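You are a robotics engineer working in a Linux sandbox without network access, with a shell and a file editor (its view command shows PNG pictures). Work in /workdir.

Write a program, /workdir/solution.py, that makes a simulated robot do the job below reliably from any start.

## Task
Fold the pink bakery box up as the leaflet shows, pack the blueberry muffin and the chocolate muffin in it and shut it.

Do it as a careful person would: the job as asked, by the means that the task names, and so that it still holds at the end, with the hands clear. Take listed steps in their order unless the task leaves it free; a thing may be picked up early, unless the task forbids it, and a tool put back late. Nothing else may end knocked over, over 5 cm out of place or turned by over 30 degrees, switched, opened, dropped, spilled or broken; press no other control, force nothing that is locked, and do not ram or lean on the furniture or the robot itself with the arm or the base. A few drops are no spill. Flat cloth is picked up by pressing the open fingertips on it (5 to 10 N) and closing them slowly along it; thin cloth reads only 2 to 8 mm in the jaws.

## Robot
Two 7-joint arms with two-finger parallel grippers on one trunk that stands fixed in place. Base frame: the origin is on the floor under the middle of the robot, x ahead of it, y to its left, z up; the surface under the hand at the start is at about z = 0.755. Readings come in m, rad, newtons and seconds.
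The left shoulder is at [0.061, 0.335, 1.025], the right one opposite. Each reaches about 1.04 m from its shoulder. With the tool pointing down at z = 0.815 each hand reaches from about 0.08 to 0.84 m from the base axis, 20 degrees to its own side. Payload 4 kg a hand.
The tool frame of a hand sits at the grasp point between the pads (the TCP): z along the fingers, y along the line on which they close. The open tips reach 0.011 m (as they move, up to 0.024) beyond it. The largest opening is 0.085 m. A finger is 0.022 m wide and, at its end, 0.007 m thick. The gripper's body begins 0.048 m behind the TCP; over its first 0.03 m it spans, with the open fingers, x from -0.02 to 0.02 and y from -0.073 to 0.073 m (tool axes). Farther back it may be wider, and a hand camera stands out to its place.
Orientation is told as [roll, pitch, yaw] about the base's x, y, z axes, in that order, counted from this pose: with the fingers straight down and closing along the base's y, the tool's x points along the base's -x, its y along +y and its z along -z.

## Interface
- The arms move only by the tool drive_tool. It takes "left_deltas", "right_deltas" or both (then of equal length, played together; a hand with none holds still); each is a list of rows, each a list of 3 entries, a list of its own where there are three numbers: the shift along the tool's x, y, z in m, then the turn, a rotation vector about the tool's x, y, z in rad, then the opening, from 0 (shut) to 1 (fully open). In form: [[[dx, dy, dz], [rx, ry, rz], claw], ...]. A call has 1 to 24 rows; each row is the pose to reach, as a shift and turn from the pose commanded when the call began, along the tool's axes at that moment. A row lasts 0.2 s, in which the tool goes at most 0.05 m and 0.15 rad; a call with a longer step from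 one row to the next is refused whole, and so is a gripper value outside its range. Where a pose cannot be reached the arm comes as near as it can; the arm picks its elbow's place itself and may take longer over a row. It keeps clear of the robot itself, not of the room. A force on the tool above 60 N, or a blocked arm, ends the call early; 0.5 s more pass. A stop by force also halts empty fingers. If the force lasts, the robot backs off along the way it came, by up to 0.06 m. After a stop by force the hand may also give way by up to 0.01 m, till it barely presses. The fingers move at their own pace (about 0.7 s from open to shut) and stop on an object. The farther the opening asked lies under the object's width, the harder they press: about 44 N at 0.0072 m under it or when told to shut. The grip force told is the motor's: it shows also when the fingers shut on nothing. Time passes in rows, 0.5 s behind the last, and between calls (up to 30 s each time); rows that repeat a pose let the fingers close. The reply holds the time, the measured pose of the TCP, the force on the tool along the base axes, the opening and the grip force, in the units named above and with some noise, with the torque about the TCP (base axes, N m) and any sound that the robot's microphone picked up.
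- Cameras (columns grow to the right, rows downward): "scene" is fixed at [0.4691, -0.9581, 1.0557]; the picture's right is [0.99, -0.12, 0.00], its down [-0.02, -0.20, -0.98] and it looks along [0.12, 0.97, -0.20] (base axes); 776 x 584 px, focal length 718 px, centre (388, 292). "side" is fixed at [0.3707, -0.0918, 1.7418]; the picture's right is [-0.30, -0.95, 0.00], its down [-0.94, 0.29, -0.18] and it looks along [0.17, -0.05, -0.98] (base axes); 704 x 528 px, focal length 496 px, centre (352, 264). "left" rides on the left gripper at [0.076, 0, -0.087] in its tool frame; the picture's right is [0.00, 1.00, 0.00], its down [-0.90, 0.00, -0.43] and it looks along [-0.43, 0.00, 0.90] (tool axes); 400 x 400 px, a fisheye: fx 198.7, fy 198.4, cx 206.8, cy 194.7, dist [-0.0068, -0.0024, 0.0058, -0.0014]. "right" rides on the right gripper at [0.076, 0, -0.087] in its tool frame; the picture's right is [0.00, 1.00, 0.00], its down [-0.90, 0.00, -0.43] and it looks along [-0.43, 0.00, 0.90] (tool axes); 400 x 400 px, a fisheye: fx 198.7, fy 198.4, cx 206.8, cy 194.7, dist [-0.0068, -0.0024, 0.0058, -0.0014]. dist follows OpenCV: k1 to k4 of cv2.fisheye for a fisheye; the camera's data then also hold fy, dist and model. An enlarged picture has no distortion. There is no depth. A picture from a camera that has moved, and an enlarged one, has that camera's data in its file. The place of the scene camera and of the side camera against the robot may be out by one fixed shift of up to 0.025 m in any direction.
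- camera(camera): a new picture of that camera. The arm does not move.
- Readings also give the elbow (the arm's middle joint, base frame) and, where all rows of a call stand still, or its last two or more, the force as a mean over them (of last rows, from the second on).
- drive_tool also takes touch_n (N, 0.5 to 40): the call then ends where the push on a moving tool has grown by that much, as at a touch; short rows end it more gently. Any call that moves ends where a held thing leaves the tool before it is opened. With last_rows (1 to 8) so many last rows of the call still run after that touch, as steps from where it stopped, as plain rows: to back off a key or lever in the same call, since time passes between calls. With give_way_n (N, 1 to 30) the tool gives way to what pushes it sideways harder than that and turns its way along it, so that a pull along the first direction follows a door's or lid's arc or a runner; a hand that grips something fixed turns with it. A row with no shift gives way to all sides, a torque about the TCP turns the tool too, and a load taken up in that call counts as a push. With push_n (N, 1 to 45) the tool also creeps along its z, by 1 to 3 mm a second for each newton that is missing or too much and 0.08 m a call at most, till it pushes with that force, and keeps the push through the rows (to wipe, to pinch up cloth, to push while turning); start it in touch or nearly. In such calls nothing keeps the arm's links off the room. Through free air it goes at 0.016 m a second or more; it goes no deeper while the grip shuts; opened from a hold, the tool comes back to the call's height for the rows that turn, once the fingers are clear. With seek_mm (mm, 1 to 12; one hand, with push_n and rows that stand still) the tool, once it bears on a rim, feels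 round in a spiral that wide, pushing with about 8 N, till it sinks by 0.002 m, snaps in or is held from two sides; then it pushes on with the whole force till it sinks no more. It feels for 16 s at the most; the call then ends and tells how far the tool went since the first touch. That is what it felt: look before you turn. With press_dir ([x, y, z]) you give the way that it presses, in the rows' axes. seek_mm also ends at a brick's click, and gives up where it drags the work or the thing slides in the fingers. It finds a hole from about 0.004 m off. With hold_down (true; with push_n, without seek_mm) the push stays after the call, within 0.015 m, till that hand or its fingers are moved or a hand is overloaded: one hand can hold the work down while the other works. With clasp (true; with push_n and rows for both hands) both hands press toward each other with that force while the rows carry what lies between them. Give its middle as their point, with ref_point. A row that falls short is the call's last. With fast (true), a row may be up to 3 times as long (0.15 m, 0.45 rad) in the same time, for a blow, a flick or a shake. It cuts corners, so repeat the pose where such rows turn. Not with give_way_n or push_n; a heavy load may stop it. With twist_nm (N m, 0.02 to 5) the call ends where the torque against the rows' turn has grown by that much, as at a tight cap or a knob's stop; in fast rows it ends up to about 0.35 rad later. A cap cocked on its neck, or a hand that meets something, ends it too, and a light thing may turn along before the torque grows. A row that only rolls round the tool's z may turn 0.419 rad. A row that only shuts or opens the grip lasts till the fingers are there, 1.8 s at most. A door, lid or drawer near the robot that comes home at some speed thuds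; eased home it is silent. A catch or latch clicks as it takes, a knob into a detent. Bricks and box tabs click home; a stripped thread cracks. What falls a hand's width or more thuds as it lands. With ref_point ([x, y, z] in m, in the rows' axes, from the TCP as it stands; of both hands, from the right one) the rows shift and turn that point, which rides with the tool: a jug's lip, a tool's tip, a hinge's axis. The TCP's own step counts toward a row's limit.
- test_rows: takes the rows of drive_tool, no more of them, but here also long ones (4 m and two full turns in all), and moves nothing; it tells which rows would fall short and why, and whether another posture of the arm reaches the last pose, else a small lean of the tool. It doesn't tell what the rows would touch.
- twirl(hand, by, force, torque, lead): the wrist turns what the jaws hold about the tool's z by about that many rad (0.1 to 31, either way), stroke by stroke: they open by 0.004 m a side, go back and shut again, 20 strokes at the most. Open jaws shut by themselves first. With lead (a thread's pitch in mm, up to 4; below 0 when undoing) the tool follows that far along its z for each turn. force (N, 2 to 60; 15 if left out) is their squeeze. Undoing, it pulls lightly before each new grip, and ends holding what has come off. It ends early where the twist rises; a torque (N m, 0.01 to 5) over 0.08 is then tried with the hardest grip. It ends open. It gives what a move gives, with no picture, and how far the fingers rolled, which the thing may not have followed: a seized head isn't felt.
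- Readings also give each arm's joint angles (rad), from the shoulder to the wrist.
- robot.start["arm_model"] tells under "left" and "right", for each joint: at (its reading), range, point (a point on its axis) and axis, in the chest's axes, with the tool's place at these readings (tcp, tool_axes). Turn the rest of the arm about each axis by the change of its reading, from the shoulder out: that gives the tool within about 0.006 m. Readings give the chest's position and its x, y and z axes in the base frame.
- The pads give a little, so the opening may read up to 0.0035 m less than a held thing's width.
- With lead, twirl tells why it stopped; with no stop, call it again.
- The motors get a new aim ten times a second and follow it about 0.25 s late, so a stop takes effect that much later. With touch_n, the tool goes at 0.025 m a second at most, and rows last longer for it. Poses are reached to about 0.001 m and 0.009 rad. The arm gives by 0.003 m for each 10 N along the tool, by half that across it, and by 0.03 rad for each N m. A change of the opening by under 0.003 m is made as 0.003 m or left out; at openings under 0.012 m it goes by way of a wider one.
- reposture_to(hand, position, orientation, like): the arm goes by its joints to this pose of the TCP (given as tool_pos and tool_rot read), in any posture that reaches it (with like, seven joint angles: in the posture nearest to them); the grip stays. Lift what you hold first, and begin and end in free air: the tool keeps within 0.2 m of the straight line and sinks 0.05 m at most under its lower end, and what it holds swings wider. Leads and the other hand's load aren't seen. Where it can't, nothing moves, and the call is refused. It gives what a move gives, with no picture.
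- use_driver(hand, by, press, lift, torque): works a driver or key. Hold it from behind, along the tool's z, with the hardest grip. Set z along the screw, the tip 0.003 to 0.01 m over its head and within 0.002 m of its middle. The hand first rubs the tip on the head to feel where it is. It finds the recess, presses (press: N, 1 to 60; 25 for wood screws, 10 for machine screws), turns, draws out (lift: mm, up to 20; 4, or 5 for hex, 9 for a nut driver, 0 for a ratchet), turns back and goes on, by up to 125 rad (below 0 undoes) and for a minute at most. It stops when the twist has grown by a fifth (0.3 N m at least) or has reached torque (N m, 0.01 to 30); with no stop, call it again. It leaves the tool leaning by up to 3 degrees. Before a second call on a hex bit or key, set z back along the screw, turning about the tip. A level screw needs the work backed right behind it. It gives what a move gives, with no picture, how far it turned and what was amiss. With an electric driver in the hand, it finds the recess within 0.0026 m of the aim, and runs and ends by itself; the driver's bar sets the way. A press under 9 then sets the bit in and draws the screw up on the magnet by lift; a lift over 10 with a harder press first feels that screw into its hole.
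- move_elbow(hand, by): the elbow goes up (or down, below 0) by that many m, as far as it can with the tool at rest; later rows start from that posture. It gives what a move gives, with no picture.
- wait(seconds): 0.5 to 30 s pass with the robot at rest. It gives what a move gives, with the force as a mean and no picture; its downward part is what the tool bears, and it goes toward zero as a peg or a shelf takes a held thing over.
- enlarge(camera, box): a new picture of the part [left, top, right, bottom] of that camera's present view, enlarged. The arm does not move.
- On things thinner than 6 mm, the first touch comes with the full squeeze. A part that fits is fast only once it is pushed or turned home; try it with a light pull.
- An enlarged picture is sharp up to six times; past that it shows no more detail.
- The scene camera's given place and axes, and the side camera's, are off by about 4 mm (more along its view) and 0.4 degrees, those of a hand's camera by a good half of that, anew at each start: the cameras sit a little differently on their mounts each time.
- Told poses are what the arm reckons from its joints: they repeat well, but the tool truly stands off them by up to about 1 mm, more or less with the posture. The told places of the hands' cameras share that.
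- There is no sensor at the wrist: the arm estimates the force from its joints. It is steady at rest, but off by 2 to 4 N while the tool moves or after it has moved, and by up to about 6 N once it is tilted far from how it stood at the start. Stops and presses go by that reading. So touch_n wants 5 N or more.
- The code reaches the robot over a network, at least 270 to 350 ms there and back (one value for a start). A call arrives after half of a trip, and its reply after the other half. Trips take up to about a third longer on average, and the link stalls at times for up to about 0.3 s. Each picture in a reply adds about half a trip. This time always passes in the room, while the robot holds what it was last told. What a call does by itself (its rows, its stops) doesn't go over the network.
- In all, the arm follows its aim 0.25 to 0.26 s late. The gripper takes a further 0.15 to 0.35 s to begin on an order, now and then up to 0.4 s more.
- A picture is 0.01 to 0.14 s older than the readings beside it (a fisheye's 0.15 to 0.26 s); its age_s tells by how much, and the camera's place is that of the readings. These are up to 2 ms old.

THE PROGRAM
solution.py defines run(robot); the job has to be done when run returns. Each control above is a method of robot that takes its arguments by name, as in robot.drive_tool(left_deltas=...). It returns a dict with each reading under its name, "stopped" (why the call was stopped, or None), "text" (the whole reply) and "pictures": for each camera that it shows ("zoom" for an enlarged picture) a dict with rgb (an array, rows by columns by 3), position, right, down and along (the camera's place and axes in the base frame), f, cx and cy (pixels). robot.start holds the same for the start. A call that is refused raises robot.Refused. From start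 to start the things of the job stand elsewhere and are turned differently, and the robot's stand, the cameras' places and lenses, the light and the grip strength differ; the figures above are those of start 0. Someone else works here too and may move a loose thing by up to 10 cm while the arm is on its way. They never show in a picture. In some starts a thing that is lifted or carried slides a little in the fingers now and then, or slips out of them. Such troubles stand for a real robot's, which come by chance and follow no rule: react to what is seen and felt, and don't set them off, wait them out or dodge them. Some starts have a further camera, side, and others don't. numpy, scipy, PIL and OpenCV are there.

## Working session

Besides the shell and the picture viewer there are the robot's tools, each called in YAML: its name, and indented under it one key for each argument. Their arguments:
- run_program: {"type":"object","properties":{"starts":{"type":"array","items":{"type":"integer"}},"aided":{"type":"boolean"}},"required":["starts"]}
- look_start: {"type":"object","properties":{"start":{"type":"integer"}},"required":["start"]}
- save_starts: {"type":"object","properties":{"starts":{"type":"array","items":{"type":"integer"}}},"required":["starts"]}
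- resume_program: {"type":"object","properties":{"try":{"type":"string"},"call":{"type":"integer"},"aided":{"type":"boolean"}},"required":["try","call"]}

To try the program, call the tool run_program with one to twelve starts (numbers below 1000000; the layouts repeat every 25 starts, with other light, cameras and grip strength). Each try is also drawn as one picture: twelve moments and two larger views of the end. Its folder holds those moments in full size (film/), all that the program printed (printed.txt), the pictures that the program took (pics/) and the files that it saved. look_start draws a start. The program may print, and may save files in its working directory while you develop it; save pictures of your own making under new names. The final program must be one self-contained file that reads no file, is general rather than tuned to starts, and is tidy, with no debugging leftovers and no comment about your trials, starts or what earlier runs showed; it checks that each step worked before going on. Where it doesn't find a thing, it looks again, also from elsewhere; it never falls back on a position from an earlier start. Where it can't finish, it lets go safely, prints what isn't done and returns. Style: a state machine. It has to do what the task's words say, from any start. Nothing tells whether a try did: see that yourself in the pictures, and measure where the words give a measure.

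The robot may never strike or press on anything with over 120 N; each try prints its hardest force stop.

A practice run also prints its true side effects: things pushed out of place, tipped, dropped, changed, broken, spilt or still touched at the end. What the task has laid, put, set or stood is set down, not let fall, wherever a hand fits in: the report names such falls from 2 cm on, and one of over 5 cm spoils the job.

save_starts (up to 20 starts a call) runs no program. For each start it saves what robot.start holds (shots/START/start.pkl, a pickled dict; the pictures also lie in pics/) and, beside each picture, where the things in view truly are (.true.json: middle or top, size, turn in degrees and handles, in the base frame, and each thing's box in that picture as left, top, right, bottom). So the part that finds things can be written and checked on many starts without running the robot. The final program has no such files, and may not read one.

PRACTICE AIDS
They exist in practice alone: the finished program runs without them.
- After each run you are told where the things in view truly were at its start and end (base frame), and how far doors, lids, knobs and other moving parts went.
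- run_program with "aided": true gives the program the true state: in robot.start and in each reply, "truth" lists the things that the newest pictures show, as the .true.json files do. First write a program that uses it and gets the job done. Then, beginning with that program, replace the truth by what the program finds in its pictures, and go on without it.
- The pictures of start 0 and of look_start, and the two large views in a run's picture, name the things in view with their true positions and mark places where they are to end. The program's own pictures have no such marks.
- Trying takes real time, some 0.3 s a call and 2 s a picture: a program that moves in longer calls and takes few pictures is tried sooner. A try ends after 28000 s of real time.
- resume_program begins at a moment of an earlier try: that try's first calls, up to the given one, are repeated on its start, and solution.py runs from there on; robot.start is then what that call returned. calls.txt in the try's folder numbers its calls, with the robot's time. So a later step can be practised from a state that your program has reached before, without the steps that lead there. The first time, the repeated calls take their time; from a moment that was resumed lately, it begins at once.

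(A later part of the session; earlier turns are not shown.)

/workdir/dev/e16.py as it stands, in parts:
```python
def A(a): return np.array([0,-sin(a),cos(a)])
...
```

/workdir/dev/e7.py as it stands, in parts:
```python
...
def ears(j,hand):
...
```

```bash
cd /workdir; cat > top3.py <<'E'
import pickle,numpy as np,cv2,sys
T=[]
for s in range(25):
    c=pickle.load(open(f'shots/{s}/start.pkl','rb'))['pictures']['side']
    X,Y=np.meshgrid(np.arange(.9,0.25,-.003),np.arange(0.42,-0.57,-.003),indexing='ij')
    d=np.stack([X,Y,0*X+.755],-1)-c['position']
    z=d@np.array(c['along']);x=c['cx']+c['f']*(d@np.array(c['right']))/z;y=c['cy']+c['f']*(d@np.array(c['down']))/z
    im=cv2.remap(c['rgb'][...,::-1].copy(),x.astype('f4'),y.astype('f4'),1)
    cv2.putText(im,str(s),(3,16),0,.6,(0,255,0),2);T.append(im)
cv2.imwrite('pics/top.png',np.vstack([np.hstack(T[i:i+5]) for i in range(0,len(T),5)]))
E
python top3.py
```

```text
(no output)
```

View /workdir/pics/top.png

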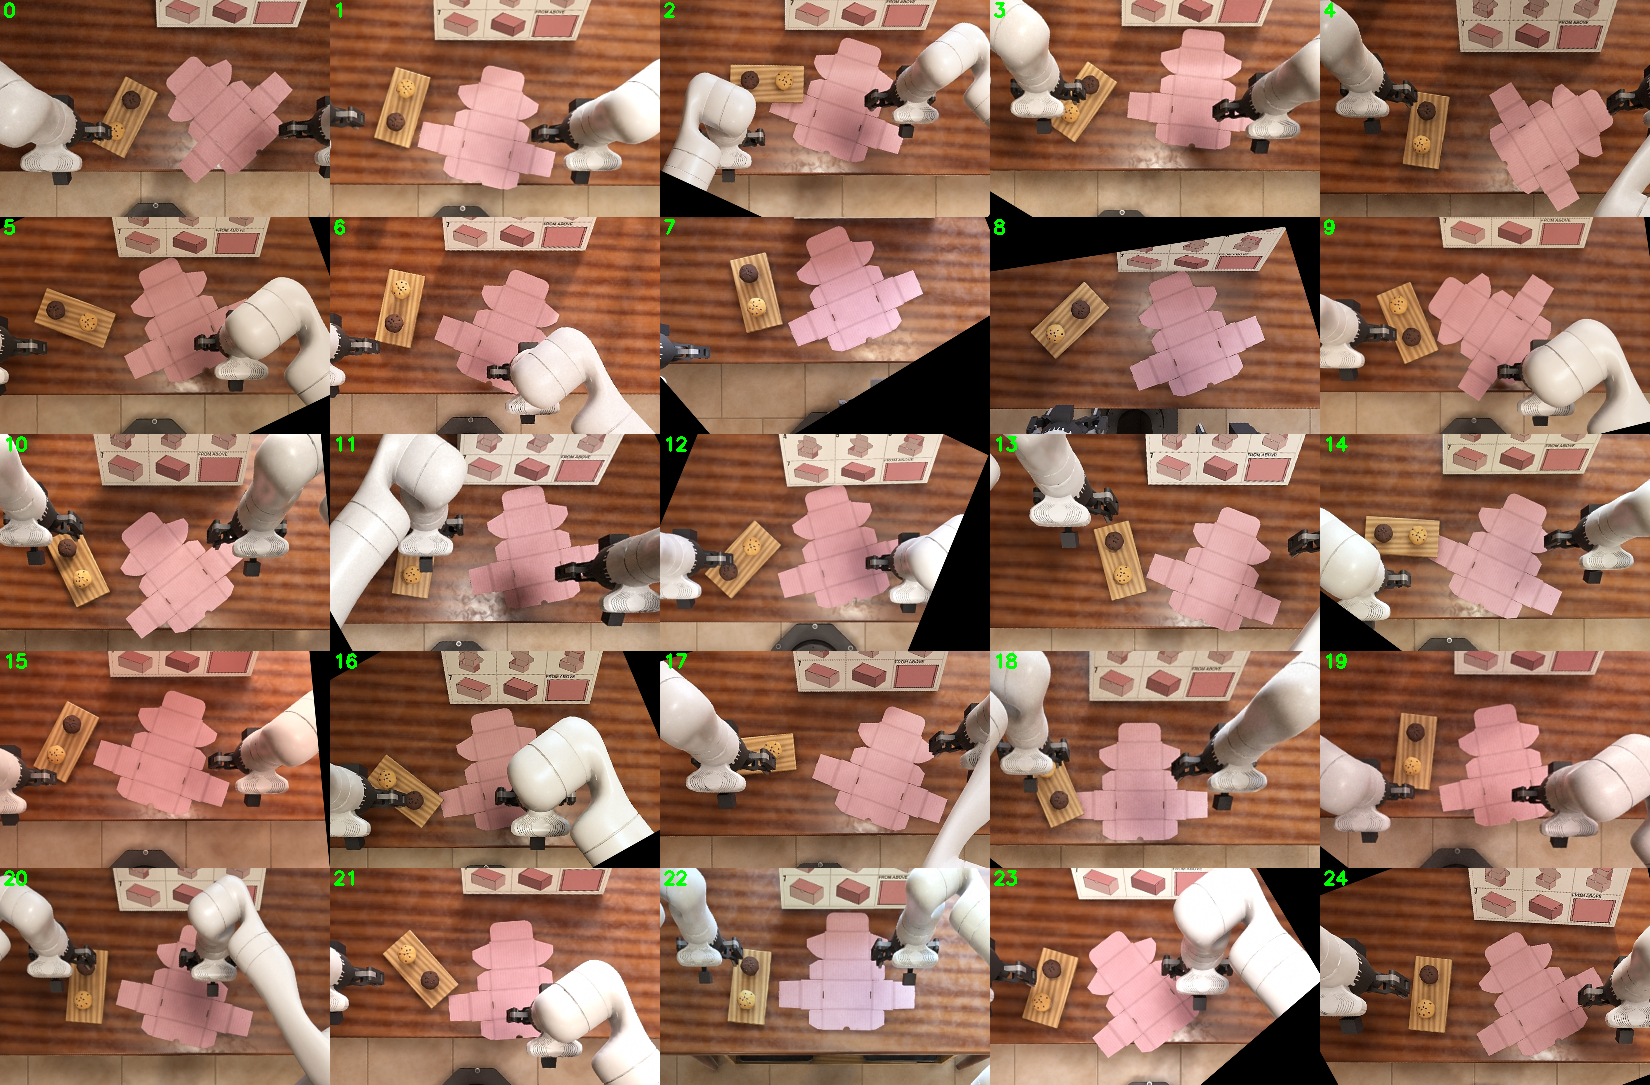

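```bash
cd /workdir; mkdir -p src; cat > src/a_core.py <<'E'
"""Folds the pink bakery box, packs the two muffins in it and shuts it.

Lengths are in mm and angles in degrees. The box's own axes are u (to its right), v (to its back) and
w (up), from the middle of its floor. A hand's poses are written for the right hand and mirrored for the
left one, so u always grows toward that hand's own side.
"""
import re
from collections import Counter, namedtuple

import cv2
import numpy as np
from scipy.spatial.transform import Rotation

TABLE = 755.0
LEFT, RIGHT = -1, 1
NAME = {LEFT: 'left', RIGHT: 'right'}
OPEN = 85.3
U, V, W = np.eye(3)
Pose = namedtuple('Pose', 'p R gap step', defaults=[45.0])


class Trouble(Exception):
    """A step did not go as planned."""


# ---------------------------------------------------------------- geometry

def sin(a):
    return np.sin(np.radians(a))


def cos(a):
    return np.cos(np.radians(a))


def rot(axis, degrees):
    return Rotation.from_rotvec(np.radians(degrees) * np.asarray(axis, float)).as_matrix()


def turn(A, B):
    return Rotation.from_matrix(A.T @ B).as_rotvec()


def backward(a):
    """The direction that rises from the table toward the back by this angle."""
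    return np.array([0, cos(a), sin(a)])


def outward(a):
    """The direction that rises from the table toward the side by this angle."""
    return np.array([cos(a), 0, sin(a)])


def arc(u, v, radius, first, last, count):
    return [(u + radius * cos(a), v + radius * sin(a)) for a in np.linspace(first, last, count)]


HALF = 0.8                                  # half the card's thickness
DEPTH, WIDTH, WALL, LID = 43.5, 75.8, 61.9, 84.6
Panel = namedtuple('Panel', 'parent crease axis outline')


def blank():
    """The flat blank: each panel's parent, a point and the direction of its crease, and its outline."""
    def whole(half):
        return half + [(-u, v) for u, v in half[::-1]]
    ear = [(73.5, 45.7), (108.5, 45.7), (112.7, 50), (112.7, 88), (88, 103.2), (73.5, 104.2)]
    wing = [(67.6, 107.5), (76, 108.7), (85, 111.7), (94, 116.7), (103, 123.7), (112, 132.7),
            (121.5, 143.5), (121.5, 166.5), (67.6, 185.5)]
    panels = {
        'floor': Panel(None, (0, 0), U, whole([(WIDTH, -DEPTH), (WIDTH, DEPTH)])),
        'front': Panel('floor', (0, -DEPTH), -U, whole(arc(0, -105, 10.5, 75, 0, 4) + [(73.5, -105), (73.5, -DEPTH)])),
        'back': Panel('floor', (0, DEPTH), U, whole([(73.5, DEPTH), (73.5, 105.4)])),
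        'lid': Panel('back', (0, 105.4), U, whole([(67.6, 105.4), (67.6, 190)])),
        'tuck': Panel('lid', (0, 190), U, whole([(63.5, 190)] + arc(43.5, 226, 20, 0, 90, 5)))}
    for side, name in NAME.items():
        for part, parent, outline in (
                (' front ear', 'front', [(u, -v) for u, v in ear[::-1]]),
                (' back ear', 'back', ear),
                (' wing', 'lid', wing),
                (' outer', 'floor', [(WIDTH, -44.5), (137.7, -44.5), (137.7, 44.5), (WIDTH, 44.5)]),
                (' top', name + ' outer', [(137.7, -41.5), (142.6, -41.3), (142.6, 41.3), (137.7, 41.5)]),
                (' inner', name + ' top', [(142.6, -41.3), (203.2, -38.4), (203.2, 38.4), (142.6, 41.3)])):
            panels[name + part] = Panel(parent, (side * outline[0][0], 0), -side * V,
                                        [(side * u, v) for u, v in outline[::side]])
    return panels


PANELS = blank()


class Box:
    """Where the box stands on the table, and how far each of its creases is folded."""

    def __init__(self, x, y, yaw, folds=None):
        self.x, self.y, self.yaw = x, y, yaw
        self.c, self.R = np.array([x, y, TABLE]), rot(W, yaw)
        self.folds = {**dict.fromkeys(PANELS, 0.0), **(folds or {})}

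    def point(self, uvw):
        return self.c + np.asarray(uvw, float) @ self.R.T

    def local(self, xyz):
        return (xyz - self.c) @ self.R

    def pose(self, hand, tip, R, gap=0, step=45.0):
        """The hand's pose with its fingertips at tip; step is the most that it goes in one row."""
        mirror = np.diag([hand, 1, 1])
        R = self.R @ mirror @ R @ np.diag([1, hand, 1])
        return Pose(self.point(mirror @ tip) - tip_length(gap) * R[:, 2], R, gap, step)

    def frames(self):
        """For each panel the turn and shift that take its points from the flat blank into the room."""
        frames = {None: (self.R, self.c + HALF * W)}
        for name, panel in PANELS.items():
            R, shift = frames[panel.parent]
            fold, crease = rot(panel.axis, self.folds[name]), np.array([*panel.crease, 0])
            frames[name] = R @ fold, shift + R @ (crease - fold @ crease)
        return frames


def tip_length(gap):
    """How far the fingertips reach beyond the grasp point at this opening."""
    return np.sqrt(57.5 ** 2 - (gap / 2 - 5.7) ** 2) - 33.6


def attitude(out=0, front=0, camera=180):
    """A hand that leans out to its side and to the front; its camera is outside at 0 and in front at 270."""
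    return rot(U, front) @ rot(V, out) @ rot(W, camera) @ np.diag([1.0, -1, -1])


FINGER = np.array([(side * x, y, z) for x, y, z in ((11, 0, 0), (11, 7, 0), (7.5, 13.5, -6)) for side in (-1, 1)])


def clear_of(point, normal, R, sides=(-1, 1)):
    """Where the fingertip is when these fingers just bear on the panel through point."""
    corners = np.vstack([FINGER * (1, side, 1) for side in sides]) @ R.T
    return point + normal * (HALF - (corners @ normal).min())


# ---------------------------------------------------------------- the arms

def blend(A, B, share, hand):
    """An attitude between A and B, rolling the way round that the wrist allows."""
    def split(R):
        axis = np.cross(-W, R[:, 2])
        size = np.linalg.norm(axis)
        tilt = axis * np.degrees(np.arctan2(size, -R[2, 2])) / max(size, 1e-9)
        x = rot(-tilt, 1) @ R[:, 0]
        low = 180 - 35 * hand
        return np.r_[tilt, (np.degrees(np.arctan2(x[1], x[0])) + low) % 360 - low]
    mix = split(A) + share * (split(B) - split(A))
    return rot(mix[:3], 1) @ attitude(camera=mix[3])


class Arms:
    """Drives both hands through lists of poses and keeps the newest readings."""

    def __init__(self, robot):
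        self.robot, self.reply = robot, robot.start
        self.aim = {hand: self.measured(hand) for hand in NAME}

    def read(self, hand, what):
        return np.array(self.reply[NAME[hand] + '_' + what])

    def measured(self, hand):
        R = Rotation.from_euler('xyz', self.read(hand, 'tool_rot')).as_matrix() @ attitude()
        return Pose(1000 * self.read(hand, 'tool_pos'), R, min(OPEN, 1000 * float(self.read(hand, 'width'))))

    def call(self, name, **arguments):
        try:
            reply = getattr(self.robot, name)(**arguments)
        except self.robot.Refused as refusal:
            raise Trouble(str(refusal))
        self.reply = {**self.reply, **reply}
        return reply

    def reposture(self, hand, pose, joints):
        angles = Rotation.from_matrix(pose.R @ attitude().T).as_euler('xyz')
        stopped = self.call('reposture_to', hand=NAME[hand], position=(pose.p / 1000).tolist(),
                            orientation=angles.tolist(), like=joints)['stopped']
        self.aim[hand] = self.measured(hand) if stopped else pose._replace(gap=self.aim[hand].gap)

    def rows(self, ways):
        """Cuts the ways into rows, so that both hands reach their n-th poses together."""
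        rows = {hand: [] for hand in ways}
        here = {hand: self.aim[hand] for hand in ways}
        for i in range(max(map(len, ways.values()))):
            goal = {hand: way[min(i, len(way) - 1)] for hand, way in ways.items()}
            count = 1
            for hand, b in goal.items():
                a = here[hand]
                turns = [blend(a.R, b.R, f, hand) for f in np.linspace(0, 1, 9)]
                angle = 8 * max(np.linalg.norm(turn(P, Q)) for P, Q in zip(turns, turns[1:]))
                count = max(count, np.linalg.norm(b.p - a.p) / b.step, angle / 0.14, abs(b.gap - a.gap) / 25)
            count = int(np.ceil(count))
            for hand, b in goal.items():
                a = here[hand]
                rows[hand] += [Pose(a.p + f * (b.p - a.p), blend(a.R, b.R, f, hand), a.gap + f * (b.gap - a.gap))
                               for f in np.arange(1, count + 1) / count]
            here = goal
        return rows

    def go(self, ways):
        """Plays the ways; a hand that is stopped or falls short raises Trouble."""
        rows = self.rows({hand: way if isinstance(way, list) else [way] for hand, way in ways.items()})
        while any(rows.values()):
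            deltas = {}
            for hand, way in rows.items():
                a = self.aim[hand]
                deltas[NAME[hand] + '_deltas'] = [
                    [(a.R.T @ (b.p - a.p) / 1000).tolist(), turn(a.R, b.R).tolist(), float(np.clip(b.gap / OPEN, 0, 1))]
                    for b in way[:24]]
            reply = self.call('drive_tool', **deltas)
            row = re.search(r'stopped in row (\d+)', reply['text'])
            done = int(row.group(1)) if row else 24
            reached = {hand: way[:done][-1] for hand, way in rows.items()}
            for hand, pose in reached.items():
                here = self.measured(hand)
                short = NAME[hand] + ' hand out of reach' in reply['text'] and np.linalg.norm(here.p - pose.p) > 2
                self.aim[hand] = here._replace(gap=pose.gap) if reply['stopped'] or short else pose
            if reply['stopped'] and 'left the tool' not in reply['stopped']:
                raise Trouble(reply['stopped'])
            if reply['stopped']:
                rows = self.rows({hand: way[done - 1:] if done < len(way) else way[-1:] for hand, way in rows.items()})
            elif any(np.linalg.norm(self.aim[hand].p - pose.p) > 12 for hand, pose in reached.items()):
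                raise Trouble('a hand fell short')
            else:
                rows = {hand: way[24:] for hand, way in rows.items()}

    def grip(self, hand, gap):
        """Moves only the fingers, waits for them and tells the opening that they reach."""
        self.go({hand: [self.aim[hand]._replace(gap=gap)] * 4})
        return self.measured(hand).gap
E
cat > src/c_moves.py <<'E'


# ---------------------------------------------------------------- the folds

PARK = (175, -25, 125), attitude(45)
SCOOP = attitude(15, 25, 90)
LID_CREASE = np.array([0, 44.5, 62.7])


def under_front_edge(edge):
    """The fingertip that carries the front wall's free edge on its side."""
    tip = edge - 11 * SCOOP[:, 0] + 16 * SCOOP[:, 2]
    return (35, tip[1], tip[2]), SCOOP, 0, 14


def rolling(outer, inner, lean, depth):
    """One finger on the inner wall and one behind the outer wall, which stand at these angles."""
    R, foot = attitude(lean, 8, 270), np.array([WIDTH, -4, HALF])
    spread, behind = -R[:, 1], outward(outer - 90)
    point = foot + WALL * outward(outer) + 4.9 * outward(outer + inner / 2) + depth * outward(outer + inner)
    normal = outward(outer + inner - 90)
    first = point + normal * (HALF - (FINGER * (0, 1, 1) @ R.T @ normal).min())
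    gap = 57 if inner < 90 else min(70, (HALF + (foot - first) @ behind) / (spread @ behind))
    return first + spread * gap / 2, R, gap, 15


def straddling(crease, out, angle, R):
    """The near finger on a flap of the upright lid, folded by this angle, and the far one behind the lid."""
    point = crease + 34 * (out * cos(angle) - V * sin(angle))
    first = clear_of(point, V * cos(angle) + out * sin(angle), R, [-np.sign(R[1, 1])])
    gap = np.interp(angle, (90, 120), (70, 35)) if angle < 120 else crease[1] + HALF - first[1]
    return first + V * gap / 2, R, gap, 14


def pinching(lid, tuck, depth, lean):
    """The near finger on the tuck at this depth and the far one on the lid, their ridge between the two."""
    ridge, spread, normal = LID_CREASE + LID * backward(90 + lid), backward(lean), backward(lid)
    near = ridge + depth * backward(90 + lid + tuck) + HALF * backward(lid + tuck)
    gap = (HALF + (ridge - near) @ normal) / (spread @ normal)
    return near + spread * gap / 2 - 4 * U, attitude(0, lean), gap, 7


def pressing(lid, lean, gap):
    """The far finger on the middle of the lid and the near one clear of it."""
    far = LID_CREASE + 47 * backward(90 + lid) + HALF * backward(lid)
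    return far - backward(lean) * gap / 2 - 4 * U, attitude(0, lean), gap, 5


class Hands:
    """The two hands' moves on the box. Each fold begins and ends with both hands parked beside the box."""

    def __init__(self, arms):
        self.arms, self.box = arms, None

    def go(self, ways):
        self.arms.go({hand: [self.box.pose(hand, *pose) for pose in way] for hand, way in ways.items()})

    def park(self):
        self.go({hand: [PARK] for hand in NAME})

    def stay(self, seconds):
        self.arms.call('wait', seconds=seconds)

    def slide(self, goal):
        """Cages the flat blank at two opposite inside corners and slides it to the goal."""
        start, diagonal = self.box, 1 if self.box.yaw > goal.yaw else -1

        def corners(box, spare, w, step):
            return [box.pose(hand, (123.7 + spare, -hand * diagonal * (51.5 + spare), w), attitude(), 0, step)
                    for hand in NAME]
        a, b = np.array([start.x, start.y, start.yaw]), np.array([goal.x, goal.y, goal.yaw])
        path = [Box(*a + (b - a) * (f, min(1, 1.5 * f), f)) for f in np.linspace(0, 1, 7)[1:]]
        way = [corners(start, 9, 80, 45), corners(start, 9, 8, 30), corners(start, 9, -1.5, 5), corners(start, 1, -1.5, 5)]
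        way += [corners(box, 1, -1.5, 12) for box in path]
        way += [corners(goal, -1, -1.5, 3), corners(goal, 5, 3, 5), corners(goal, 5, 80, 45)]
        self.arms.go(dict(zip(NAME, map(list, zip(*way)))))
        self.box = goal
        self.park()

    def lift_lid(self):
        """Breaks the back crease by tilting the floor up from the table's edge, so that the lid rises."""
        R = attitude(25)
        press = clear_of(np.array([30, 68, HALF]), W, R)

        def tilt(floor, front):
            return under_front_edge(DEPTH * V + 2 * DEPTH * backward(180 - floor) + WALL * backward(180 - floor - front))
        self.go({RIGHT: [(press + 25 * W, R), (press + 5 * W, R, 0, 15), (press - 7 * W, R, 0, 6)],
                 LEFT: [((35, -140, 60), SCOOP)]})
        self.go({LEFT: [((35, -135, -18), SCOOP)] + [tilt(*angles) for angles in (
            (0, -5), (0, 5), (0, 15), (2, 25), (6, 33), (14, 38), (25, 40), (36, 42), (48, 44))]})
        self.stay(3)
        self.go({LEFT: [tilt(30, 35), tilt(15, 25), ((35, -140, 60), SCOOP), ((90, -130, 120), SCOOP)]})
        self.go({RIGHT: [(press + 10 * W, R, 0, 6), ((120, 55, 120), R)]})
        self.park()

    def fold_back(self):
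        """Gets under the raised lid, stands the back wall up and folds it far over, so that it stays up."""
        hold = attitude(25, 50, 270)
        press = clear_of(np.array([45, -22, HALF]), W, hold)

        def behind_lid(back, lid, along, off, u, camera):
            tip = DEPTH * V + WALL * backward(back) + along * backward(back + lid) + off * backward(back + lid - 90)
            return tip + u * U, attitude(45, 0, camera), 0, 15

        def on_wall(back, lean=45):
            R = attitude(lean, 0, 90)
            return clear_of((40, DEPTH, HALF) + 50 * backward(back), backward(back - 90), R), R, 0, 12
        under = attitude(45, 0, 0)
        self.go({LEFT: [(press + (10, -20, 80), hold), (press + 10 * W, hold, 0, 25), (press - 10 * W, hold, 0, 6)],
                 RIGHT: [((175, 110, 120), under), ((165, 205, 90), under)]})
        self.go({RIGHT: [((110, 205, 40), under), ((100, 205, 14), under), ((50, 205, 14), under, 0, 15)]
                 + [behind_lid(*pose) for pose in (
                     (22, 5, 102, 24, 48, 10), (35, 12, 102, 24, 48, 30), (48, 20, 102, 20, 48, 55),
                     (60, 28, 102, 14, 48, 80), (72, 35, 102, 12, 48, 90), (80, 28, 50, 13, 44, 90),
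                     (86, 20, 15, 13, 40, 90))]
                 + [on_wall(90), on_wall(105), on_wall(120), on_wall(135, 42), on_wall(150, 38)]})
        self.stay(5)
        self.go({RIGHT: [on_wall(a) for a in (130, 110, 90, 75)] + [((175, 100, 100), attitude(45, 0, 90))]})
        self.go({LEFT: [(press + 5 * W, hold, 0, 6), (press + (10, -20, 80), hold)],
                 RIGHT: [((180, 100, 110), attitude(45, 0, 90))]})
        self.park()

    def fold_front(self):
        """Takes the front wall up from the table's edge, folds it far over and sets it just short of upright."""
        hold = attitude(50, 0, 90)
        press = clear_of(np.array([58, 27, HALF]), W, hold)

        def on_wall(a):
            if a < 105:
                return under_front_edge(-DEPTH * V + WALL * backward(180 - a))
            return clear_of((35, -DEPTH, HALF) + 47 * backward(180 - a), backward(270 - a), SCOOP), SCOOP, 0, 14
        self.go({RIGHT: [((170, -5, 100), hold), (press + (20, -8, 20), hold), (press + 5 * W, hold, 0, 15),
                         (press - 9 * W, hold, 0, 6)],
                 LEFT: [((35, -140, 60), SCOOP)]})
        self.go({LEFT: [((35, -135, -18), SCOOP)] + [on_wall(a) for a in (*range(-5, 156, 10), 162)]})
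        self.stay(6)
        self.go({LEFT: [on_wall(a) for a in (140, 115, 95)]
                 + [((35, v, w), SCOOP, 0, step) for v, w, step in (
                     (-62, 78, 20), (-15, 78, 25), (-15, 52, 20), (-34, 52, 7), (-34, 52, 7), (-20, 56, 10), (-25, 100, 45))]})
        self.go({RIGHT: [(press + 5 * W, hold, 0, 6), (press + (80, -25, 100), hold)]})
        self.park()

    def fold_ears(self, hand, ends):
        """Folds the ears at these ends (1 back, -1 front) far in, while the other hand holds the floor down."""
        R, hold = attitude(55, 0, 270), attitude(12, 0, 270)
        press = clear_of(np.array([0, -14, HALF]), W, hold)

        def on_ear(end, a):
            point = np.array([73.5 + 28 * cos(a), end * (DEPTH - 28 * sin(a)), 12])
            return clear_of(point, np.array([sin(a), end * cos(a), 0]), R), R, 0, 12
        self.go({-hand: [(press + (20, 0, 100), hold), (press + 12 * W, hold, 0, 25), (press - 10 * W, hold, 0, 6)],
                 hand: [((155, -20, 100), R), ((150, 0, 28), R)]})
        for end in ends:
            self.go({hand: [((150, 76 * end, 20), R), ((102, 74 * end, 12), R)]
                     + [on_ear(end, a) for a in (*range(0, 156, 15), 159)]})
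            self.stay(6)
            self.go({hand: [on_ear(end, a) for a in (135, 115, 95, 75)] + [((150, 10 * end, 24), R)]})
        self.go({-hand: [(press + 10 * W, hold, 0, 6), (press + (20, 0, 100), hold)],
                 hand: [((155, 0, 30), R), ((155, -20, 100), R)]})
        self.park()

    def fold_side(self, hand):
        """Stands a side wall up and rolls its inner wall over the ears. Tells the wall's thickness then."""
        R, hold, holder = attitude(45), attitude(35), -hand
        grip = np.array([25, -44.5, 42])
        tilt, pivot = rot(V, 12), WIDTH * U

        def on_wall(a):
            return clear_of((WIDTH, -8, 0) + 50 * outward(a), outward(a - 90), R), R, 0, 12
        self.go({holder: [(grip + (25, -3, 45), hold, 50), (grip, hold, 50, 20)]
                 + [(grip, hold, gap) for gap in (30, 15, 0, 0)] + [(grip + 4 * W, hold, 0, 3)],
                 hand: [((228, -8, 60), R)]})
        if not 0.3 < self.arms.measured(holder).gap < 4:
            raise Trouble('the front wall is not between the fingers')
        self.go({holder: [(pivot + tilt @ (grip + 8 * W - pivot), tilt @ hold, 0, 10)], hand: [((225, -8, 16), R)]})
        self.go({hand: [((178, -8, 16), R, 0, 20)]})
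        self.go({holder: [(grip, hold, 0, 5)]})
        self.go({hand: [on_wall(a) for a in (45, 60, 75, 91)]})
        self.stay(4)
        way = [rolling(*pose) for pose in (
            (50, 0, 45, 35), (62, 30, 45, 38), (72, 50, 45, 40), (82, 70, 42, 42), (90, 90, 36, 42),
            (90, 110, 28, 42), (90, 125, 16, 44), (90, 138, 5, 46), (90, 146, -3, 46))]
        low = way[-1][0][2]
        for gap, lean, rise in ((26, -2, 0.5), (21, -1, 1), (16, 0, 1.5), (11, 0, 2), (6, 0, 2.5), (0, 0, 2.5)):
            way += [((76.6 - max(gap, 6) / 2, -4, low + rise), attitude(lean, 8, 270), gap, 15)] * 2
        self.go({hand: [on_wall(70), on_wall(50), ((190, -4, 70), attitude(45, 4, 225), 50)] + way + way[-2:]})
        thickness = self.arms.measured(hand).gap
        self.arms.grip(hand, 25)
        self.go({hand: [((76, -10, 110), attitude(0, 8, 270), 25), ((150, -20, 125), attitude(25, 4, 250), 25)]})
        self.arms.grip(holder, 40)
        self.go({holder: [(grip + (30, 0, 50), hold, 40, 25)]})
        self.park()
        return thickness

    def hold_side(self):
        """The left hand takes the box by its left wall."""
        R = attitude(0, 25, 270)
        self.go({LEFT: [((76, -50, 105), R, 30), ((73.4, -38, 78), R, 30), ((73.4, -24, 47), R, 30, 15),
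                        ((73.4, -24, 47), R, 15)]})
        if not 4 < self.arms.grip(LEFT, 0) < 10:
            raise Trouble('the side wall is not between the fingers')

    def free_side(self):
        self.arms.grip(LEFT, 25)
        self.go({LEFT: [((73.4, -50, 105), attitude(0, 25, 270), 25)]})

    def lean_back(self):
        """Leans the back wall out, which makes room for a hand in the box."""
        R = attitude(25, 0, 270)

        def on_wall(a):
            return clear_of((35, DEPTH, HALF) + 52 * backward(a), backward(a + 90), R), R, 0, 8
        self.hold_side()
        self.go({RIGHT: [((55, 5, 100), R), ((38, 10, 55), R, 0, 25)] + [on_wall(a) for a in (85, 70, 60, 60, 60)]
                 + [((45, 20, 70), R), ((70, 0, 115), R)]})
        self.free_side()
        self.park()

    def fold_tuck(self):
        """Creases the tuck only a little: its spring against the front wall is what keeps the lid shut."""
        R, crease = attitude(15), np.array([5, 47.5, 147.2])
        way = [straddling(crease, W, a, R) for a in (0, 15, 30, 45, 60, 75, 90, 105, 112)]
        self.go({LEFT: [((60, -30, 225), R, 70), ((20, 110, 225), R, 70), ((5, 110, 182), R, 70)] + way + way[-1:] * 3})
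        self.stay(2)
        self.go({LEFT: way[7:2:-1] + [(way[3][0] + 45 * W, R, 70), ((150, 70, 220), attitude(40), 70)]})

    def fold_wing(self, hand):
        R, crease = attitude(75), np.array([67.6, 47.5, 110])
        way = [straddling(crease, U, a, R) for a in (*range(0, 151, 15), 163)]
        self.go({hand: [((155, 40, 160), R, 70), ((150, 115, 120), R, 70), ((100, 115, 110), R, 70)] + way + way[-1:] * 3})
        self.stay(5)
        self.go({hand: way[10:5:-1] + [((155, 45, 120), R, 70)]})

    def fold_far_flaps(self):
        """The right hand clamps the lid upright by its wing's root; the left folds the tuck and the other wing."""
        folds = self.box.folds

        def clamp(u, back, lid, gap, step=45):
            tip = (u, DEPTH, HALF) + WALL * backward(back) + 21 * backward(back + lid)
            return tip, attitude(85, back + lid - 90), gap, step
        back, lid = folds['back'], folds['lid']
        self.hold_side()
        self.go({RIGHT: [clamp(170, back, lid, 60), clamp(130, back, lid, 60), clamp(56, back, lid, 60, 20)]
                 + [clamp(56, back, lid, gap) for gap in (40, 20, 0, 0, 0)]})
        if not 0.3 < self.arms.measured(RIGHT).gap < 4:
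            raise Trouble('the lid is not between the fingers')
        self.go({RIGHT: [clamp(56, (back + 86) / 2, lid / 2, 0, 5), clamp(56, 86, 4, 0, 5)]})
        self.free_side()
        if folds['tuck'] < 45:
            self.fold_tuck()
        else:
            self.go({LEFT: [PARK]})
        if folds['left wing'] < 85:
            self.fold_wing(LEFT)
        self.arms.grip(RIGHT, 50)
        self.go({RIGHT: [clamp(160, 86, 4, 50)]})
        self.park()

    def fold_near_wing(self):
        self.hold_side()
        self.fold_wing(RIGHT)
        self.free_side()
        self.park()

    def backing(self, end, spare, step=45):
        """The right hand's finger beside the back wall (end 1) or the front wall (end -1)."""
        R = attitude(55, 3 if end < 0 else -8, 270)
        return clear_of(np.array([50, end * (DEPTH + spare), 42]), end * V, R), R, 0, step

    def beside(self, end):
        tip, R, _, _ = self.backing(end, 14)
        return tip + (65, 0, 20), R

    def shut(self):
        """Steers the tuck in behind the front wall and presses the lid home, the right hand backing the box."""
        tuck = self.box.folds['tuck'] - 6
        tip, R, gap, _ = pinching(0, tuck, 33, 0)
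        self.go({RIGHT: [self.beside(1), self.backing(1, 14, 25), self.backing(1, 0.5, 6)],
                 LEFT: [((130, -5, 215), attitude(15), gap), (tip + 45 * W, R, gap), (tip + 10 * W, R, gap, 20)]})
        self.go({LEFT: [pinching(0, a, 33, 0) for a in np.linspace(tuck, 113, 7)] + [pinching(*pose) for pose in (
            (10, 113, 33, 2), (20, 113, 32, 5), (30, 113, 31, 8), (40, 113, 29, 10), (48, 113, 28, 12),
            (54, 113, 27, 12), (60, 111, 25, 12), (65, 108, 22, 12), (70, 105, 19, 12), (75, 102, 16, 12))]})
        self.go({RIGHT: [self.backing(1, 8, 6), self.beside(1), self.beside(-1), self.backing(-1, 14, 25),
                         self.backing(-1, 0, 6)]})
        self.go({LEFT: [pressing(75, 9, 46), pressing(76, 5, 54), pressing(78, 2, 64)]
                 + [pressing(a, 2, 70) for a in (80, 84, 88, 92, 96)]})
        self.square_up()

    def press_home(self):
        """Presses a lid that is nearly shut and squares the front wall."""
        tip, R, gap, _ = pressing(80, 2, 70)
        self.go({LEFT: [(tip + (30, 0, 50), R, gap), (tip, R, gap, 20), pressing(96, 2, 70)],
                 RIGHT: [self.beside(-1), self.backing(-1, 16, 25)]})
        self.square_up()

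    def square_up(self):
        self.go({RIGHT: [self.backing(-1, -3, 4)]})
        self.stay(3)
        tip, R, gap, _ = pressing(80, 2, 70)
        self.go({LEFT: [(tip, R, gap, 6), (tip + (30, 0, 60), R, gap)],
                 RIGHT: [self.backing(-1, 10, 6), self.beside(-1)]})
        self.park()
E
python - <<'E'
import numpy as np
exec(open('/workdir/src/a_core.py').read());exec(open('/workdir/src/c_moves.py').read())
new=rolling(90,110,28,42),rolling(62,30,45,38)
print(new[0][0],new[0][2],new[1][0],new[1][2])
B=Box(0,0,0);print(B.pose(RIGHT,*new[0]).p)
# holder tilt as in e7
import sys;sys.path.insert(0,'/workdir/dev');import core
p,R,g=core.rolling(90,110,28,42);print(p,g);p,R,g=core.rolling(62,30,45,38);print(p-R[:,1]*(57-g)/2)
ns={};exec(open('/workdir/dev/core.py').read()+open('/workdir/dev/e7.py').read(),ns)
for hand in (1,-1):
    b=ns['Box'](0,0,0);H=b.pose(-hand,(25,-44.5,42),ns['attitude'](35,0,180));P=ns['tilted'](b,H._replace(p=H.p+8*W),V,(-75.8*hand,0,0),-12*hand)
    grip=np.array([25,-44.5,42]);tilt,pivot=rot(V,12),WIDTH*U;Q=B.pose(-hand,pivot+tilt@(grip+8*W-pivot),tilt@attitude(35))
    print(P.p,Q.p,np.abs(P.R-Q.R).max())
E
```

```text
[54.3227244  -2.35148939 40.16767016] 50.4611503163172 [130.40902538  -1.19530806  78.44555932] 57
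[ 63.93819749  -4.86830615 813.07575191]
[54.3227244  -2.35148939 40.16767016] 50.4611503163172
[130.40902538  -1.19530806  78.44555932]
[-53.77790645 -44.5        830.57589968] [-53.77790645 -44.5        830.57589968] 0.0
[ 53.77790645 -44.5        830.57589968] [ 53.77790645 -44.5        830.57589968] 0.0
```

```bash
cd /workdir; python - <<'E'
import pickle,numpy as np
np.set_printoptions(precision=2,suppress=True,linewidth=200)
for s in (0,1,2,3,5,7,15,22,24):
    d=pickle.load(open(f'shots/{s}/start.pkl','rb'))
    print(s,*[np.array(d[h+k]) for h in('left','right') for k in('_tool_pos','_joint angles','_elbow')])
P=np.array([[pickle.load(open(f'shots/{s}/start.pkl','rb'))[h+'_tool_pos'] for h in('left','right')] for s in range(40)]);print(P.min(0),P.max(0))
P=np.array([[pickle.load(open(f'shots/{s}/start.pkl','rb'))[h+'_tool_rot'] for h in('left','right')] for s in range(40)]);print(P.min(0),P.max(0))
print({k:v for k,v in d['pictures']['left'].items() if k!='rgb'})
E
```

```text
0 [0.45 0.11 1.09] [ 0.23  0.36 -0.44  1.32  0.15  1.49  2.48] [0.2  0.3  1.42] [ 0.46 -0.38  1.03] [ 0.7   0.37  1.15  1.65 -0.35  1.35 -2.64] [ 0.19 -0.23  1.42]
1 [0.45 0.3  1.08] [-0.8   0.53 -1.42  1.49  0.52  1.57  2.54] [0.2  0.49 1.39] [ 0.43 -0.17  1.06] [-0.16  0.31 -0.77  1.54  0.22  1.38  2.51] [ 0.18 -0.36  1.43]
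2 [0.41 0.2  1.09] [ 0.03  0.17 -0.38  1.53  0.06  1.45  2.73] [0.13 0.33 1.44] [ 0.51 -0.17  1.02] [-0.15  0.56 -0.83  1.37  0.41  1.39  2.47] [ 0.28 -0.37  1.38]
3 [0.52 0.16 1.01] [-0.09  0.56 -0.74  1.37  0.38  1.35  2.48] [0.28 0.36 1.38] [ 0.48 -0.25  1.  ] [-0.52  0.57 -1.14  1.58  0.53  1.34  2.46] [ 0.25 -0.45  1.38]
5 [0.49 0.23 1.02] [-0.4   0.5  -0.96  1.5   0.42  1.35  2.54] [0.24 0.41 1.4 ] [ 0.5  -0.22  1.02] [-0.37  0.56 -1.03  1.46  0.48  1.39  2.46] [ 0.26 -0.42  1.38]
7 [0.5 0.2 1. ] [-0.25  0.54 -0.85  1.48  0.41  1.31  2.5 ] [0.26 0.39 1.39] [ 0.4  -0.23  1.09] [-0.68  0.31 -1.3   1.57  0.3   1.49  2.51] [ 0.15 -0.42  1.43]
15 [0.47 0.27 1.02] [-0.55  0.47 -1.04  1.58  0.41  1.34  2.6 ] [0.21 0.43 1.4 ] [ 0.51 -0.2   1.01] [-0.24  0.55 -0.88  1.45  0.43  1.34  2.48] [ 0.27 -0.39  1.39]
22 [0.5  0.21 0.99] [-0.2   0.51 -0.73  1.51  0.35  1.26  2.56] [0.26 0.38 1.39] [ 0.49 -0.24  1.01] [-0.45  0.54 -1.05  1.53  0.47  1.35  2.5 ] [ 0.25 -0.43  1.39]
24 [0.45 0.09 1.09] [ 0.3   0.37 -0.38  1.28  0.13  1.51  2.48] [0.21 0.29 1.42] [ 0.44 -0.37  1.05] [ 2.06 -0.75  1.39  1.67  0.74  1.62  2.45] [ 0.2  -0.57  1.34]
[[ 0.33  0.07  0.99]
 [ 0.4  -0.41  1.  ]] [[ 0.54  0.61  1.1 ]
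 [ 0.54 -0.11  1.1 ]]
[[-0.   -0.   -0.  ]
 [-0.   -0.01 -0.  ]] [[0.   0.   0.  ]
 [0.   0.01 0.  ]]
{'position': array([0.37, 0.09, 1.18]), 'right': array([-0.,  1., -0.]), 'down': array([0.9 , 0.  , 0.43]), 'along': array([ 0.43, -0.  , -0.9 ]), 'f': 198.7, 'cx': 206.8, 'cy': 194.7, 'fy': 198.4, 'dist': array([-0.01, -0.  ,  0.01, -0.  ]), 'model': 'fisheye', 'age_s': 0.224}
```

```bash
cd /workdir; python - <<'E'
import pickle,numpy as np,cv2
T=[];F=[]
for s,h in ((0,'right'),(7,'left'),(15,'right'),(22,'left')):
    im=pickle.load(open(f'shots/{s}/start.pkl','rb'))['pictures'][h]['rgb']
    L=np.log(cv2.GaussianBlur(im.astype('f4'),(0,0),.7)+8);m=L[...,0]+L[...,2]-2*L[...,1];b=L[...,2]-L[...,1]
    T.append(np.vstack([im[...,::-1]]+[cv2.applyColorMap(np.clip(128+x*200,0,255).astype('u1'),cv2.COLORMAP_JET) for x in (m+b*.5,)]))
cv2.imwrite('pics/m.png',np.hstack(T))
E
```

```text
(no output)
```

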